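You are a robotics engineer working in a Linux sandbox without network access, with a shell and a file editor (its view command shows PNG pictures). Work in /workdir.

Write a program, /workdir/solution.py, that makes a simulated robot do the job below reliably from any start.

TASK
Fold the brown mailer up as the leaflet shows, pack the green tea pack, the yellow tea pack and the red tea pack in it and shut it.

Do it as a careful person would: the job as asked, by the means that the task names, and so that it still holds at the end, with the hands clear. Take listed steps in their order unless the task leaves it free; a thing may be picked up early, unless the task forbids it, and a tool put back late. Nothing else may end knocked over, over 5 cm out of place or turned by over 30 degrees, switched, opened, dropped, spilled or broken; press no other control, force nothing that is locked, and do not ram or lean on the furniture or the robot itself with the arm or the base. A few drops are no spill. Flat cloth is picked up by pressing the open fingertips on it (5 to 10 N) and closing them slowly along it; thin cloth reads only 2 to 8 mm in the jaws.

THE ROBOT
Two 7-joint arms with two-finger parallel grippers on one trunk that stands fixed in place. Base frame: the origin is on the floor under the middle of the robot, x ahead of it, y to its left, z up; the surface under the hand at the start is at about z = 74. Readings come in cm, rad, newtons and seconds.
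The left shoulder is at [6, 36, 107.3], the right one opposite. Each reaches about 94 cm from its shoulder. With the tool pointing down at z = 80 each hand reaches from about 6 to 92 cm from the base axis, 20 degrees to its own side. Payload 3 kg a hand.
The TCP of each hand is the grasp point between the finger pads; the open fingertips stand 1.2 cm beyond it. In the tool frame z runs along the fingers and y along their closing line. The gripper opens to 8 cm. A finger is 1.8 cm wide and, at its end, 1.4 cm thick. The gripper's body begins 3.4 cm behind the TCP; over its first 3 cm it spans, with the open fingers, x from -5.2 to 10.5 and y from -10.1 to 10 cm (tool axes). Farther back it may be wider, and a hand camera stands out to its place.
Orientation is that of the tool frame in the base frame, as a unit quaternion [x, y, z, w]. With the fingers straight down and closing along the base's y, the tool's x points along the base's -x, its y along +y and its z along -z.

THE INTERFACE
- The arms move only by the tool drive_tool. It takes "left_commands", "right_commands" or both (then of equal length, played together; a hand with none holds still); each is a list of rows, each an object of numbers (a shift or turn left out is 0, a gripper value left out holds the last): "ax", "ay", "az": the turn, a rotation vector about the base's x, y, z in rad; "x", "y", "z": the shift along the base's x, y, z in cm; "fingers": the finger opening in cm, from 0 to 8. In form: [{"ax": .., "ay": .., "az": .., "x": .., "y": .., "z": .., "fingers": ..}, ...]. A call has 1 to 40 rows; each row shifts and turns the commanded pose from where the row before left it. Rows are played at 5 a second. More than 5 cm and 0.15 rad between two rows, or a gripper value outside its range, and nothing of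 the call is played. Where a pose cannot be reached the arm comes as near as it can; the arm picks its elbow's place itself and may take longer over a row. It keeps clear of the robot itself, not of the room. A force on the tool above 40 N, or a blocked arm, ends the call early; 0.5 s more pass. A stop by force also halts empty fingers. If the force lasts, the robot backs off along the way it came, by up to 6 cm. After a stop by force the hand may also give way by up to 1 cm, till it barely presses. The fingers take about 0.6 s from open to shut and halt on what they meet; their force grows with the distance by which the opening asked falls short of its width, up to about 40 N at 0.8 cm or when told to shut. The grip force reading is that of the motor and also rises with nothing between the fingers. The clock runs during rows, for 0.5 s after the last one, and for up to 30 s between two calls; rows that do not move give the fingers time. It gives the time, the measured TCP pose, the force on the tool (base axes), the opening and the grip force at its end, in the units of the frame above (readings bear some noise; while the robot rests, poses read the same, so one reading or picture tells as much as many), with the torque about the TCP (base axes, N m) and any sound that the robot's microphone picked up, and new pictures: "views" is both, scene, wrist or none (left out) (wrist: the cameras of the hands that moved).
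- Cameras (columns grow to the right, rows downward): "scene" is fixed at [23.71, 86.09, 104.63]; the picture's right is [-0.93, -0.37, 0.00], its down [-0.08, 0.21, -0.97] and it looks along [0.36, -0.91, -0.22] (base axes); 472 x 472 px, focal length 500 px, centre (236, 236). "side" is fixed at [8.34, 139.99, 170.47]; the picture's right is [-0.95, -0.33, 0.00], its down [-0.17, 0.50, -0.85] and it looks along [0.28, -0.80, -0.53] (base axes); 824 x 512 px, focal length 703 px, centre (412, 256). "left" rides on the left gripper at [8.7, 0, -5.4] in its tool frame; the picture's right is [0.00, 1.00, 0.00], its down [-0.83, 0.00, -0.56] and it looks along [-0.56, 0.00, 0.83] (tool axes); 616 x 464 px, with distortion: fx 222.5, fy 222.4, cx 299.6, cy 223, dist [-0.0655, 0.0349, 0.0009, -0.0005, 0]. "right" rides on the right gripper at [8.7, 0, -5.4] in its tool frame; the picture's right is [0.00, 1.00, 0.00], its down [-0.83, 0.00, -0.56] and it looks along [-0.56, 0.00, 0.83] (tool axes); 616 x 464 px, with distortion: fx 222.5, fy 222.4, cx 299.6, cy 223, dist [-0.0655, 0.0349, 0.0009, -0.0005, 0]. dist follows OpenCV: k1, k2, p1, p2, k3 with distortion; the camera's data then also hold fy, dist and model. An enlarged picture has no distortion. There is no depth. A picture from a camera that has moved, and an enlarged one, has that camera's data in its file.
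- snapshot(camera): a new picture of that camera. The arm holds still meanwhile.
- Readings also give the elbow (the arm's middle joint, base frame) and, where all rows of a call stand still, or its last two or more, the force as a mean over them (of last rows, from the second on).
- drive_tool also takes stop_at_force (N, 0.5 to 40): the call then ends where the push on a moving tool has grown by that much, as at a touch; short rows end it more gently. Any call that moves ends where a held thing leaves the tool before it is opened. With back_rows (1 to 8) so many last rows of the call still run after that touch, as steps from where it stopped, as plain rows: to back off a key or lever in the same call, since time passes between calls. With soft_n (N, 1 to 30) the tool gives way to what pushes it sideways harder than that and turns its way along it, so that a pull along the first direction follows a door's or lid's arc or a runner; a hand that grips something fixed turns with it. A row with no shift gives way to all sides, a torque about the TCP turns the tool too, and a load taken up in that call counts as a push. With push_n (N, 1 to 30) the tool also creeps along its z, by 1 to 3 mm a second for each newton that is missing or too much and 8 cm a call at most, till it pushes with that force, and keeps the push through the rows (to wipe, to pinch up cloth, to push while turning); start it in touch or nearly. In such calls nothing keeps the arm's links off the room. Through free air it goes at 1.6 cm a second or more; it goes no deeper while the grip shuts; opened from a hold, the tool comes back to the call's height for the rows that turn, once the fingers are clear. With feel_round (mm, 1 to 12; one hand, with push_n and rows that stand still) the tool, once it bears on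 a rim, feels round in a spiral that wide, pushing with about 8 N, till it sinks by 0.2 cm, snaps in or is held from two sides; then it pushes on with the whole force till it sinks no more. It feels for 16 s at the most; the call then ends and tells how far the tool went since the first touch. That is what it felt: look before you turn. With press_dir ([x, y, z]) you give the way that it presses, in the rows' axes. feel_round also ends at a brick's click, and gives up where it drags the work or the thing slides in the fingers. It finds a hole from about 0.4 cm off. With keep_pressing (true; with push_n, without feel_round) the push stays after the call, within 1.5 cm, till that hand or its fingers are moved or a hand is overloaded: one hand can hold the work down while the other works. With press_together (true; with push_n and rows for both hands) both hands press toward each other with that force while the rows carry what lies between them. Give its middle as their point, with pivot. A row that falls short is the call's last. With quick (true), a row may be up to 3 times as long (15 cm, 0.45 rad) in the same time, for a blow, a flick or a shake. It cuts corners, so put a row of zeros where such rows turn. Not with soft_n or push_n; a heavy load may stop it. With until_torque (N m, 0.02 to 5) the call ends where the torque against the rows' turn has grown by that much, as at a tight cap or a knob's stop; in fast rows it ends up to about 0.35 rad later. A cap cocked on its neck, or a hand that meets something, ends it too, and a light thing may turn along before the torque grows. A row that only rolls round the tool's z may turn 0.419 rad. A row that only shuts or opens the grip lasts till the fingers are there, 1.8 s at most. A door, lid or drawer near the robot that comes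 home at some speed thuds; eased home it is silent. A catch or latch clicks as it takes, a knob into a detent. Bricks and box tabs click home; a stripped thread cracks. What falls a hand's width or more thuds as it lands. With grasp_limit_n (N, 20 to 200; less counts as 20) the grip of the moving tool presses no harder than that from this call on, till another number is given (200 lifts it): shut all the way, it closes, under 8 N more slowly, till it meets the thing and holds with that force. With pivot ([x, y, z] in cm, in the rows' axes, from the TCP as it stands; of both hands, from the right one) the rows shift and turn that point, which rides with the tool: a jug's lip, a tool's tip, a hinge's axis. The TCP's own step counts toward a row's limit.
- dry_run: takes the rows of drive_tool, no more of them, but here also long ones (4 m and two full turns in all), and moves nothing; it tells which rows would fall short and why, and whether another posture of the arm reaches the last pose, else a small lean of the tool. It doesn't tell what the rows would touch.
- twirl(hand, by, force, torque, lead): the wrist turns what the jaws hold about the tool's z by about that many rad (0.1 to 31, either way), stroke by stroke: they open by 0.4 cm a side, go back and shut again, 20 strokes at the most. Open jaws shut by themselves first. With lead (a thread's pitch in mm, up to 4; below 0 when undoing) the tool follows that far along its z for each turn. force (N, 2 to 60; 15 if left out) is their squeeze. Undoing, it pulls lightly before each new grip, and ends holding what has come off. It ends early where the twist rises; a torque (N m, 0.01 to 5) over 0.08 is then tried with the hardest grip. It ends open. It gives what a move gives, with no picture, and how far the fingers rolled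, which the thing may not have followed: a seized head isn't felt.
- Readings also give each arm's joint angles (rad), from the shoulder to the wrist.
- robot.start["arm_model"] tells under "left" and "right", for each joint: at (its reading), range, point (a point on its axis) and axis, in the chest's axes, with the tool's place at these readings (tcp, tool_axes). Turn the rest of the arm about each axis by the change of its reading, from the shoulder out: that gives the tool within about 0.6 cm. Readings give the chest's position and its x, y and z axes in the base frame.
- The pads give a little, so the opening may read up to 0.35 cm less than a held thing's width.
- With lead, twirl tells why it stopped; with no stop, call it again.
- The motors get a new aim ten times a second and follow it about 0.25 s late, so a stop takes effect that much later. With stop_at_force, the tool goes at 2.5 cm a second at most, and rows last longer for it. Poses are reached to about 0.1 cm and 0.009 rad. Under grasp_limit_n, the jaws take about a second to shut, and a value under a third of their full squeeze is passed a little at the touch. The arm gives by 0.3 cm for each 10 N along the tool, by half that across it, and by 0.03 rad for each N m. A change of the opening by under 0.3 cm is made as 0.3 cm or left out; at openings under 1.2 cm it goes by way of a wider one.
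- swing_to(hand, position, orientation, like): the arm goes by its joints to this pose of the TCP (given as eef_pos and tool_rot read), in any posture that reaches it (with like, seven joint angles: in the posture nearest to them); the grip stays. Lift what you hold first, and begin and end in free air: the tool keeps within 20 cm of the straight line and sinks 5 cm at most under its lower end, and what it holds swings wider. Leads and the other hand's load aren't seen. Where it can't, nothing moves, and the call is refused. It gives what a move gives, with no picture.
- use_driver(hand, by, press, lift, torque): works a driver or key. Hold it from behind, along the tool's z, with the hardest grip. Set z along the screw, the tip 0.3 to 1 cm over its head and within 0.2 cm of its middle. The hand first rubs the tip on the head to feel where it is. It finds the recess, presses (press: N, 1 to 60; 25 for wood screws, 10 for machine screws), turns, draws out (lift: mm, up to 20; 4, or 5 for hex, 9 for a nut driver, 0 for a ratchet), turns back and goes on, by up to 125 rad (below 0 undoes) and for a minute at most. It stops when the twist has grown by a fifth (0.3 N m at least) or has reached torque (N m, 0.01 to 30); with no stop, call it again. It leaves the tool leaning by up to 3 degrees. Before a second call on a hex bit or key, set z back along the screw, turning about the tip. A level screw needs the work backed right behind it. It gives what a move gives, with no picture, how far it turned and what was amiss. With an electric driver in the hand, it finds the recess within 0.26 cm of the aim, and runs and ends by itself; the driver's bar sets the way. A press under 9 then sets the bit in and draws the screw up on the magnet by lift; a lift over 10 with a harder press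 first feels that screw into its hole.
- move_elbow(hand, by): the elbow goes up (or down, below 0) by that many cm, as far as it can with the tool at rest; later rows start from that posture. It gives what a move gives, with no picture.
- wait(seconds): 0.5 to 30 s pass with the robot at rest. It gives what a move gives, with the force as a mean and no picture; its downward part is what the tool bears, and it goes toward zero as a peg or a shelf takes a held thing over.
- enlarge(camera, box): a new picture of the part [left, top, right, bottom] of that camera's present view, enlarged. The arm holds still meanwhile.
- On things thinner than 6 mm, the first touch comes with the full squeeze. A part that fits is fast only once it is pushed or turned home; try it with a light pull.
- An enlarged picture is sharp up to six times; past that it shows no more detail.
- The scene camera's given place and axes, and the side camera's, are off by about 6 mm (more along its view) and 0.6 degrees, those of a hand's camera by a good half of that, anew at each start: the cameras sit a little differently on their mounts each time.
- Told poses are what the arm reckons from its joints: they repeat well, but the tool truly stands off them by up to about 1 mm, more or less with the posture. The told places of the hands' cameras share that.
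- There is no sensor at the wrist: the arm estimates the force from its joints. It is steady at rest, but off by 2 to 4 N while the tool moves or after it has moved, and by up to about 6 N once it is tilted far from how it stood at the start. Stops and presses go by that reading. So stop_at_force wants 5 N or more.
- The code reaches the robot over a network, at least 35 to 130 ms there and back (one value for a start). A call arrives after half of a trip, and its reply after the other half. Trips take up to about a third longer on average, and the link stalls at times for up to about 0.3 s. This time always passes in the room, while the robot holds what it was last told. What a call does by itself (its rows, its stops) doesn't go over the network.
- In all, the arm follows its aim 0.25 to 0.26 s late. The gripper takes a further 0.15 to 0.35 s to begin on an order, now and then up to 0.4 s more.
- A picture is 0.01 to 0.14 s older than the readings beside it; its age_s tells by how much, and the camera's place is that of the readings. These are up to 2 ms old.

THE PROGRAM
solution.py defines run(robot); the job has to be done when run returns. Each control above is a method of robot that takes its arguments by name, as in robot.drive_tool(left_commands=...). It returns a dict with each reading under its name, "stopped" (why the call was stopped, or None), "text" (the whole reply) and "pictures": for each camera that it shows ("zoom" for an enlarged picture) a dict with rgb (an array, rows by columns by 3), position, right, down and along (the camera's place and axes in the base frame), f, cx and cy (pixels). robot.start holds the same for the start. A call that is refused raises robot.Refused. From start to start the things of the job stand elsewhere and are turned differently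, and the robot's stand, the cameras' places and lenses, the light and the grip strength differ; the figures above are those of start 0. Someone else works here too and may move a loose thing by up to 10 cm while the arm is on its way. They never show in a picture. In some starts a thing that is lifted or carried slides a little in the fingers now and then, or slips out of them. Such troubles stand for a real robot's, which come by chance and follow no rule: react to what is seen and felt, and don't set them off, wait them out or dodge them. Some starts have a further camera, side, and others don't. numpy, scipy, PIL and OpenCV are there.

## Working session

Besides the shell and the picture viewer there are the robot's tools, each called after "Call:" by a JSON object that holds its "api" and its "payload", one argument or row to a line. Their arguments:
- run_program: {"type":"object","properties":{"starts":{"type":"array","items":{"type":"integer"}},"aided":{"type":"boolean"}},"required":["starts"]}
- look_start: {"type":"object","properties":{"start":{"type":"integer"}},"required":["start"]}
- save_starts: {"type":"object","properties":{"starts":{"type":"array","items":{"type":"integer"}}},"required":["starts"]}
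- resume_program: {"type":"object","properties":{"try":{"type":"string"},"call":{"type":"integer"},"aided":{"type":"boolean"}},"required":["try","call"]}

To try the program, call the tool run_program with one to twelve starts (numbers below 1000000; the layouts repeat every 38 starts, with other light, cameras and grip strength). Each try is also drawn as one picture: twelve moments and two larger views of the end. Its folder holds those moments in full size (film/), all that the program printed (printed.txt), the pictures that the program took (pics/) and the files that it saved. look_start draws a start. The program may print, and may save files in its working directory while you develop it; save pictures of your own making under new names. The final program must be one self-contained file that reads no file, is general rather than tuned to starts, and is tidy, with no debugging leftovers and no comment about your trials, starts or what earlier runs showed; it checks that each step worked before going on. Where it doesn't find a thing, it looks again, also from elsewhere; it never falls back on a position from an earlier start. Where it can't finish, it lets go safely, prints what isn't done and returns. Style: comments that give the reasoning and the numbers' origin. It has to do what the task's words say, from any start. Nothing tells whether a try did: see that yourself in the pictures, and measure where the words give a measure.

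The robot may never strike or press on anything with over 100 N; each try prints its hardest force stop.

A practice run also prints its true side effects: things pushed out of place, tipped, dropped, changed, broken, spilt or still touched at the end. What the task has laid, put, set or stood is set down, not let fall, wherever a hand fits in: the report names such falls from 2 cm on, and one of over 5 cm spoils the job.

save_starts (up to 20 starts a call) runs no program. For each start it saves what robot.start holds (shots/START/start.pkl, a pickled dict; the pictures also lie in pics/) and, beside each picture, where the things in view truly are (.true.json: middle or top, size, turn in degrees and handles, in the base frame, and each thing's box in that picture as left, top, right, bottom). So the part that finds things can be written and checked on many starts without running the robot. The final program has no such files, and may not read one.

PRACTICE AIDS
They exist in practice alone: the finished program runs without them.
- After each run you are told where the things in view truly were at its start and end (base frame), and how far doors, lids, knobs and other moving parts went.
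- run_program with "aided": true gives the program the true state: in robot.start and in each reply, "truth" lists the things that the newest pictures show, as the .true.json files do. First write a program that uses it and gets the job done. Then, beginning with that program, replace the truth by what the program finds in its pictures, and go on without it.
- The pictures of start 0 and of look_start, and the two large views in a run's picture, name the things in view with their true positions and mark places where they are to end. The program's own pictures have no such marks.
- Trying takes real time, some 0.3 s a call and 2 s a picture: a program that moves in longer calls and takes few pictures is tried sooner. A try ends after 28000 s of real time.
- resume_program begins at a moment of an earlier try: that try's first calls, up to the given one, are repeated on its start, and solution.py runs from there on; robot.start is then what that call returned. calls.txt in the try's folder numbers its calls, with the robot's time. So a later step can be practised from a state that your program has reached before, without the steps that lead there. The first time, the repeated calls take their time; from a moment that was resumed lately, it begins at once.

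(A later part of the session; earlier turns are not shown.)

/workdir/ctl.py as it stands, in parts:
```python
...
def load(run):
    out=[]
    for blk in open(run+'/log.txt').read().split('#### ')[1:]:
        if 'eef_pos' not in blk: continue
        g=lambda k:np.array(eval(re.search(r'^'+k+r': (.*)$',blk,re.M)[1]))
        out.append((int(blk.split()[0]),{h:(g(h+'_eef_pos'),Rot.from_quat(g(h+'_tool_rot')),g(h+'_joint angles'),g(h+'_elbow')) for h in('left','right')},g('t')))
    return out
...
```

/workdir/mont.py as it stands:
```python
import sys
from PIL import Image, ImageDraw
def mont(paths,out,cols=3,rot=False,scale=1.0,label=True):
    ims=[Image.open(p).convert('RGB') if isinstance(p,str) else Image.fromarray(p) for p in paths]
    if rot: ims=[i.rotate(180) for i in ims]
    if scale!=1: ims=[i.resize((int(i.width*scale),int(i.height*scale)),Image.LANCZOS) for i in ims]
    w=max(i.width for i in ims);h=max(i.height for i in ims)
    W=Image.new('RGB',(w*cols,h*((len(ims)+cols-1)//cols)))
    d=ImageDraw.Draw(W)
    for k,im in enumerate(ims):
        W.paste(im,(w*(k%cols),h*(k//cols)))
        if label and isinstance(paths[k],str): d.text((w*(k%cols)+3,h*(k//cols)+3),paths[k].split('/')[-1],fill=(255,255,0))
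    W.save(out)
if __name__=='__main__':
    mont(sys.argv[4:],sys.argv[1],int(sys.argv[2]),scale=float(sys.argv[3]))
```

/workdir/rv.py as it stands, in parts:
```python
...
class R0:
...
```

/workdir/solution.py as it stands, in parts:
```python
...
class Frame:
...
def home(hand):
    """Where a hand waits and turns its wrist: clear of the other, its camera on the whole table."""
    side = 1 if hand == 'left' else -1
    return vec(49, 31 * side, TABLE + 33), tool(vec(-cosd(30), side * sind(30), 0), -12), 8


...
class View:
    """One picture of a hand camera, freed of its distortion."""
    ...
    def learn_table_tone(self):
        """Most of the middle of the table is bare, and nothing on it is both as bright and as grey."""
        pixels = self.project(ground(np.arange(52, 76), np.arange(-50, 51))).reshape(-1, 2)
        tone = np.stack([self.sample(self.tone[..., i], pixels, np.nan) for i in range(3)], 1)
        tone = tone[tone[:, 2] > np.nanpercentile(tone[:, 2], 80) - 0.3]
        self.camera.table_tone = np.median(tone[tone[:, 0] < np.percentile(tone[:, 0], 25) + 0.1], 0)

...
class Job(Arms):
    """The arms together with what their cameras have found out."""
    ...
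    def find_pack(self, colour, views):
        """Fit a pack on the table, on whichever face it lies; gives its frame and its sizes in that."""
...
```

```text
truly, parts that move: brown mailer lid turns from 90 (shut) to 0 (open) degrees: -0 at the start, -1.4 to 89.4 on the way, 89.4 at the end; brown mailer tuck flap turns from 90 (shut) to 0 (open) degrees: -0 at the start, -0 to 114.6 on the way, 90.2 at the end; brown mailer right lid wing turns from 90 (shut) to 0 (open) degrees: 0 at the start, 0 to 159 on the way, 93.1 at the end; brown mailer back wall turns from 90 (shut) to 0 (open) degrees: -0 at the start, -0.1 to 91.3 on the way, 91 at the end; brown mailer left lid wing turns from 90 (shut) to 0 (open) degrees: 0 at the start, 0 to 158.9 on the way, 92.9 at the end; brown mailer right back ear turns from 90 (shut) to 0 (open) degrees: 0 at the start, 0 to 157.2 on the way, 89.5 at the end; brown mailer left inner wall turns from 90 (shut) to 0 (open) degrees: 0 at the start, 0 to 109.6 on the way, 92 at the end; brown mailer left back ear turns from 90 (shut) to 0 (open) degrees: 0 at the start, 0 to 158.2 on the way, 89.5 at the end
The mailer is folded, packed and shut.

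start 1052: the program ran to its end; ended at 936 s after 481 calls; force stops 0; side effects: none; picture: runs/153_start1052/film.png
truly, at the start (base frame, cm): brown mailer middle [59.0, -10.0, 74.1], turned -91.0 degrees; green tea pack middle [79.3, 19.7, 75.5], turned -99.0 degrees; brown mailer inside top [59.4, -10.0, 74.3], turned -91.0 degrees; yellow tea pack middle [70.9, -37.0, 75.5], turned 90.0 degrees; red tea pack middle [87.6, -27.3, 75.5], turned 176.0 degrees; brown mailer right front ear middle [50.2, -22.0, 74.1], turned to -0.0 degrees (shut 90.0, open 0.0); brown mailer right inner wall middle [58.8, -29.2, 74.1], turned to 0.0 degrees (shut 90.0, open 0.0); brown mailer right wall top middle [58.8, -26.0, 74.1], turned to 0.0 degrees (shut 90.0, open 0.0); brown mailer right outer wall middle [58.9, -22.8, 74.1], turned to -0.0 degrees (shut 90.0, open 0.0); brown mailer left front ear middle [50.5, 2.2, 74.1], turned to -0.0 degrees (shut 90.0, open 0.0); brown mailer left wall top middle [59.2, 6.0, 74.1], turned to 0.0 degrees (shut 90.0, open 0.0); brown mailer left inner wall middle [59.3, 9.1, 74.1], turned to 0.0 degrees (shut 90.0, open 0.0); brown mailer left outer wall middle [59.2, 2.7, 74.1], turned to -0.0 degrees (shut 90.0, open 0.0); brown mailer front wall middle [50.3, -9.9, 74.1], turned to -0.0 degrees (shut 90.0, open 0.0); brown mailer right back ear middle [67.6, -22.2, 74.1], turned to 0.0 degrees (shut 90.0, open 0.0); brown mailer left back ear middle [67.8, 2.0, 74.1], turned to 0.0 degrees (shut 90.0, open 0.0)
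truly, at the end (base frame, cm): brown mailer middle [59.1, -0.3, 74.1], turned -105.0 degrees; green tea pack middle [60.4, 5.1, 75.8], turned -105.0 degrees; brown mailer inside top [59.5, -0.4, 74.3], turned -105.0 degrees; yellow tea pack middle [59.4, 1.2, 75.8], turned 75.0 degrees; red tea pack middle [57.6, -4.3, 75.8], turned 75.0 degrees; brown mailer right wall top middle [56.6, -9.5, 80.0], turned to 87.0 degrees (shut 90.0, open 0.0); brown mailer left wall top middle [61.6, 8.9, 80.0], turned to 89.1 degrees (shut 90.0, open 0.0); brown mailer right outer wall middle [56.5, -9.8, 77.1], turned to 89.5 degrees (shut 90.0, open 0.0); brown mailer right front ear middle [53.4, -8.6, 77.0], turned to 89.5 degrees (shut 90.0, open 0.0); brown mailer right inner wall middle [56.7, -9.1, 77.1], turned to 92.2 degrees (shut 90.0, open 0.0); brown mailer right lid wing middle [56.8, -8.5, 77.6], turned to 93.9 degrees (shut 90.0, open 0.0); brown mailer left front ear middle [58.4, 9.8, 77.0], turned to 89.5 degrees (shut 90.0, open 0.0); brown mailer right back ear middle [59.7, -10.3, 76.9], turned to 89.5 degrees (shut 90.0, open 0.0); brown mailer left outer wall middle [61.6, 9.2, 77.1], turned to 89.5 degrees (shut 90.0, open 0.0); brown mailer left lid wing middle [61.3, 8.1, 77.6], turned to 91.8 degrees (shut 90.0, open 0.0); brown mailer left inner wall middle [61.5, 8.6, 77.1], turned to 90.2 degrees (shut 90.0, open 0.0)
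truly, parts that move: brown mailer right front ear turns from 90 (shut) to 0 (open) degrees: -0 at the start, -0 to 156.4 on the way, 89.5 at the end; brown mailer right inner wall turns from 90 (shut) to 0 (open) degrees: 0 at the start, 0 to 112 on the way, 92.2 at the end; brown mailer right wall top turns from 90 (shut) to 0 (open) degrees: 0 at the start, 0 to 88.7 on the way, 87 at the end; brown mailer right outer wall turns from 90 (shut) to 0 (open) degrees: -0 at the start, -0 to 90.4 on the way, 89.5 at the end; brown mailer left front ear turns from 90 (shut) to 0 (open) degrees: -0 at the start, -0.7 to 157.7 on the way, 89.5 at the end; brown mailer left wall top turns from 90 (shut) to 0 (open) degrees: 0 at the start, 0 to 99 on the way, 89.1 at the end; brown mailer left inner wall turns from 90 (shut) to 0 (open) degrees: 0 at the start, 0 to 108.1 on the way, 90.2 at the end; brown mailer left outer wall turns from 90 (shut) to 0 (open) degrees: -0 at the start, -0 to 90.5 on the way, 89.5 at the end
The mailer is folded, packed and shut.
```

```bash
cd /workdir && python ends.py 153; for s in 1070 1071; do ls runs/153_start$s/pics/*.png | xargs -n1 basename | sed 's/.png//' | tr '\n' ' '; echo; done
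```

```text
000_left 000_right 000_scene 000_side 003_left 004_right 007_left 008_right 010_left 011_right 015_left 016_right 020_right 025_right 036_left 037_right 041_right 046_right 058_left 059_right 063_left 068_left 080_left 081_right 086_left 087_right 089_left 090_right 112_left 113_right 117_left 118_right 121_left 122_right 141_left 142_right 147_right 148_left 150_right 151_left 170_left 171_right 177_right 179_right 212_right 224_right 263_left 274_left 294_left 295_right 297_left 298_right 301_left 305_left 309_right 320_left 321_right 326_right 329_left 330_right 333_right 337_right 340_left 352_left 353_right 357_right 365_left 366_right 369_right 378_left 379_right 384_right 391_left 392_right 395_right 399_right 402_left 414_left 415_right 418_left 419_right 424_left 426_left 446_left 447_right 451_right 453_right 473_left 474_right 478_right 480_right 494_left 495_right 499_left 501_left 511_left 512_right 516_right 518_right 531_left 532_right 
000_left 000_right 000_scene 000_side 004_left 006_right 009_left 010_right 012_left 013_right 018_left 019_right 023_right 028_right 040_left 041_right 045_right 050_right 058_left 059_right 063_right 068_right 080_left 081_right 087_left 088_right 090_left 091_right 110_left 111_right 116_left 118_left 130_left 131_right 136_left 137_right 139_left 140_right 159_left 160_right 165_right 166_left 168_right 169_left 188_left 189_right 195_right 197_right 229_right 241_right 280_left 291_left 309_left 310_right 312_left 313_right 317_left 321_left 324_right 336_left 337_right 341_right 344_left 345_right 348_right 352_right 355_left 367_left 368_right 372_right 380_left 381_right 384_right 388_right 391_left 403_left 404_right 407_left 408_right 412_left 414_left 435_left 436_right 440_right 442_right 462_left 463_right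 467_right 469_right 483_left 484_right 488_left 490_left 500_left 501_right 505_right 507_right 519_left 520_right 
```

View /workdir/m1.png

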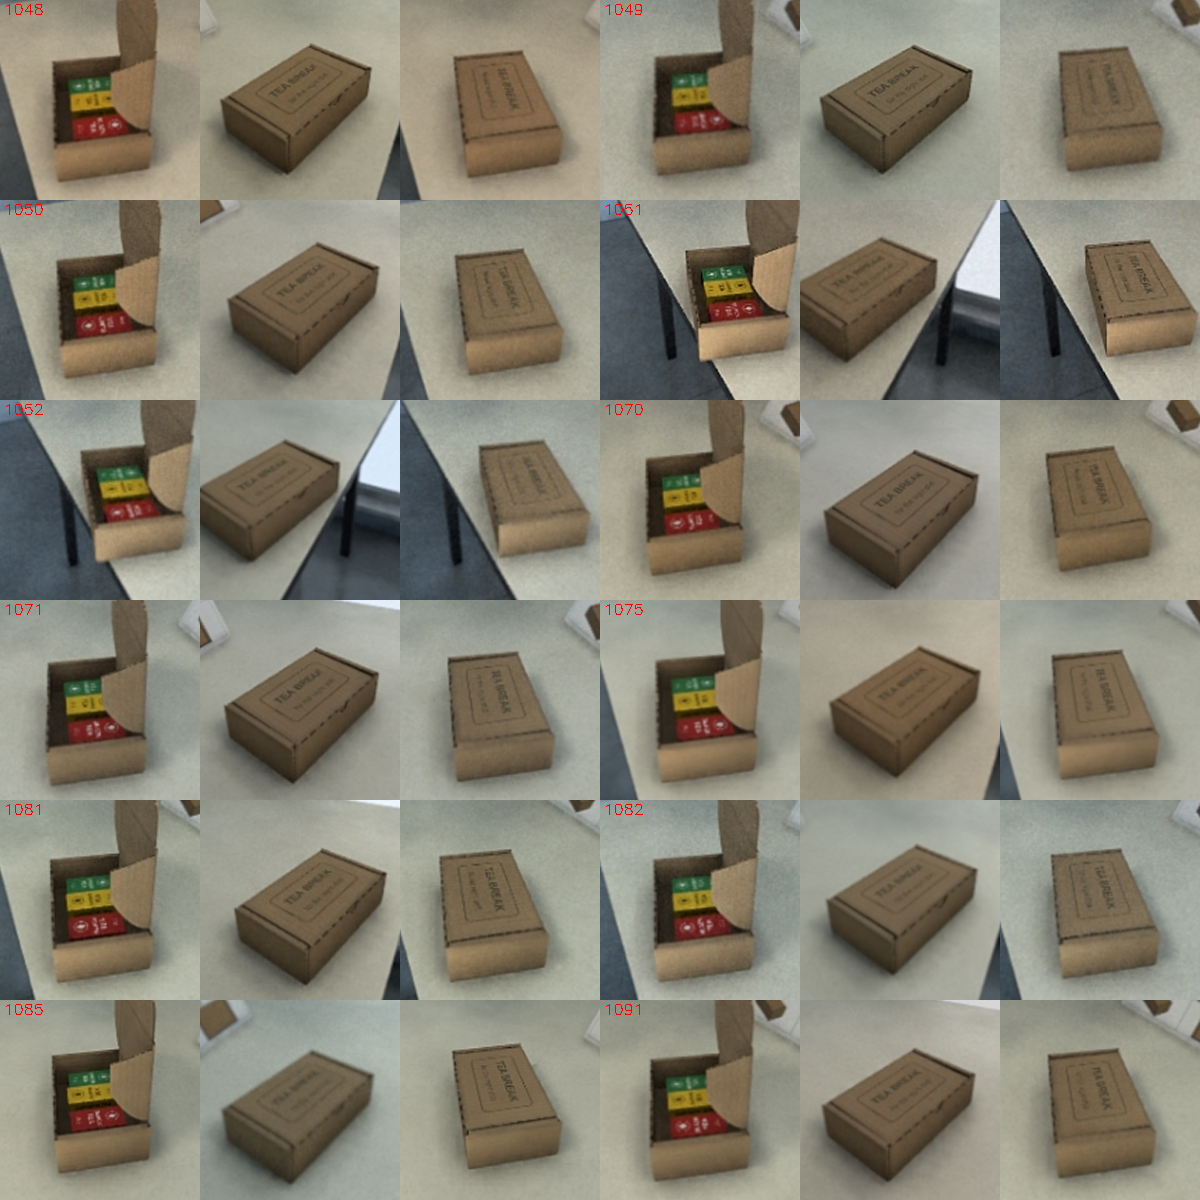

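```bash
cd /workdir && python - <<'E'
from PIL import Image, ImageDraw
names=[('1070',n) for n in ('366_right','369_right','379_right','395_right')]+[('1071',n) for n in ('041_right','045_right','050_right','059_right')]
W=Image.new('RGB',(4*616,2*464))
for i,(s,n) in enumerate(names):
    im=Image.open('runs/153_start%s/pics/%s.png'%(s,n)).convert('RGB'); ImageDraw.Draw(im).text((5,5),s+' '+n,fill=(255,0,0))
    W.paste(im,((i%4)*616,(i//4)*464))
W.resize((1800,678)).save('m2.png')
E
```

```text
(no output)
```

View /workdir/m2.png

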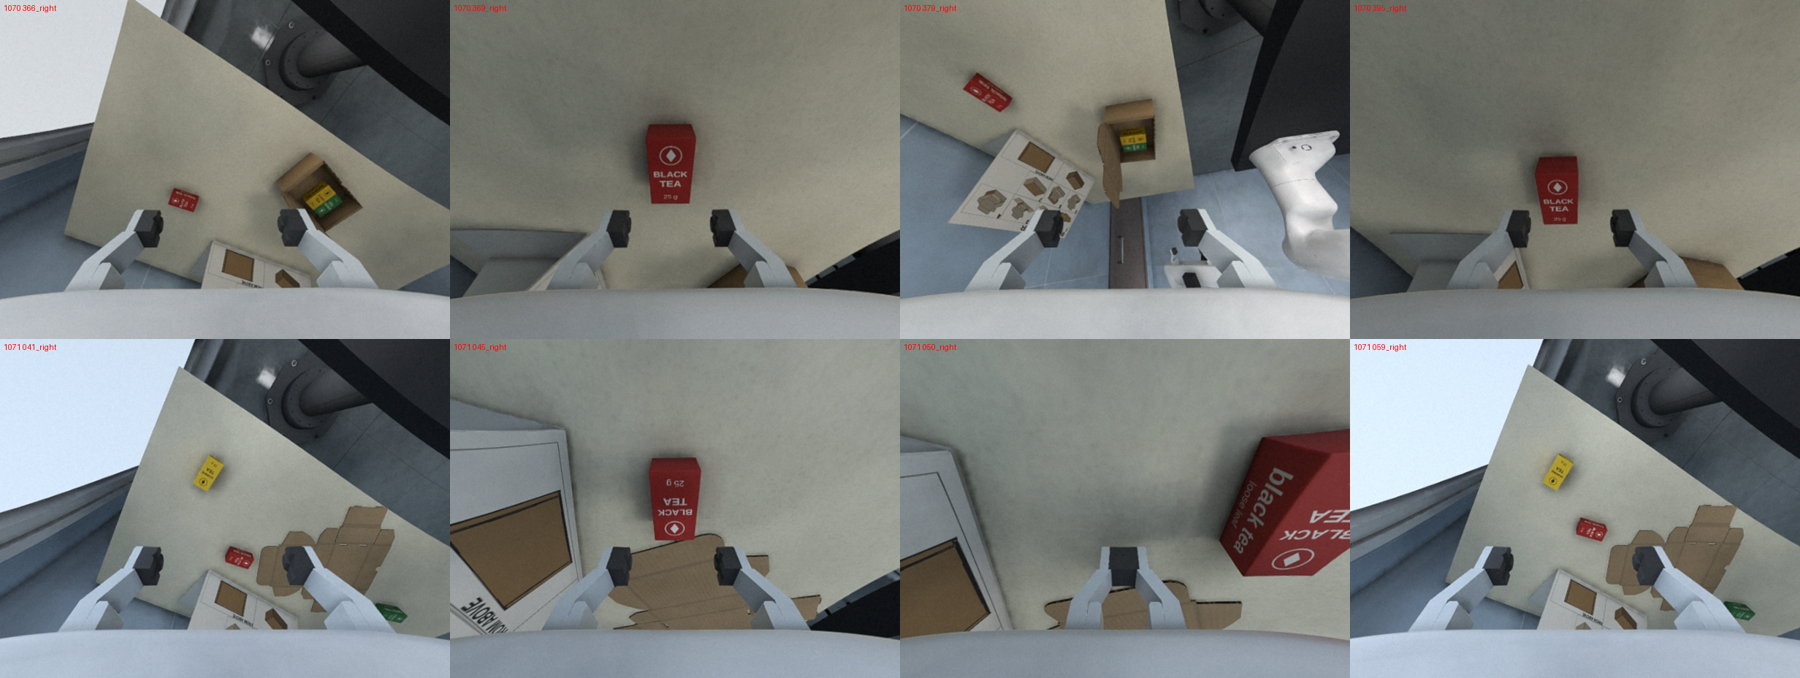

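```bash
cd /workdir && cat > /tmp/c.py <<'E'
from rv import *
for run,names in (('153_start1070',('366_right','392_right')),('153_start1071',('041_right','059_right')),('152_start1047',('372_right','397_right'))):
    for n in names:
        pic=json.load(open('runs/%s/pics/%s.json'%(run,n))); pic['rgb']=np.array(Image.open('runs/%s/pics/%s.png'%(run,n)).convert('RGB'))
        j=Job(R0()); v=View(pic,j.cameras['right'],Frame(*home('right')[:2]),8); v.learn_table_tone()
        F,s=j.find_pack('red',[v]); print(run,n,F.p[:2],round(F.yaw))
E
PYTHONPATH=. python /tmp/c.py; cmp solution.py runs/153_start1070/solution.py && echo "solution.py is the tried file"; grep -n -E "open\(|pickle|json|truth|import os|time\.sleep|TODO|start [0-9]" solution.py; grep -n "print(" solution.py; for d in runs/153_*; do echo -n "$d "; grep -c "left the tool" $d/printed.txt; done
```

```text
solution.py is the tried file
1483:            print(f'Trying again, as {trouble}.')
1499:            print(f'Stopped, as {trouble}. Not done:', ', '.join(name for name, _ in STAGES[i:]))
1501:    print('The mailer is folded, packed and shut.')
runs/153_start1048 0
runs/153_start1049 0
runs/153_start1050 0
runs/153_start1051 0
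runs/153_start1052 0
runs/153_start1070 0
runs/153_start1071 0
runs/153_start1075 0
runs/153_start1081 0
runs/153_start1082 0
runs/153_start1085 0
runs/153_start1091 0Traceback (most recent call last):
  File "/tmp/c.py", line 1, in <module>
    from rv import *
  File "/workdir/rv.py", line 4, in <module>
    exec(''.join(open('/workdir/p%d.py'%i).read() for i in range(1,7)))
    ~~~~^^^^^^^^^^^^^^^^^^^^^^^^^^^^^^^^^^^^^^^^^^^^^^^^^^^^^^^^^^^^^^^
  File "<string>", line 16, in <module>
ModuleNotFoundError: No module named 'cv2'
```

```bash
cd /workdir && python - < /tmp/c.py
```

```text
153_start1070 366_right [ 70.97 -29.82] -172
153_start1070 392_right [ 75.23 -25.7 ] 7
153_start1071 041_right [ 68.61 -12.68] 7
153_start1071 059_right [ 60.33 -17.23] 11
152_start1047 372_right [ 78.06 -23.79] -34
152_start1047 397_right [ 76.89 -15.79] -35
```

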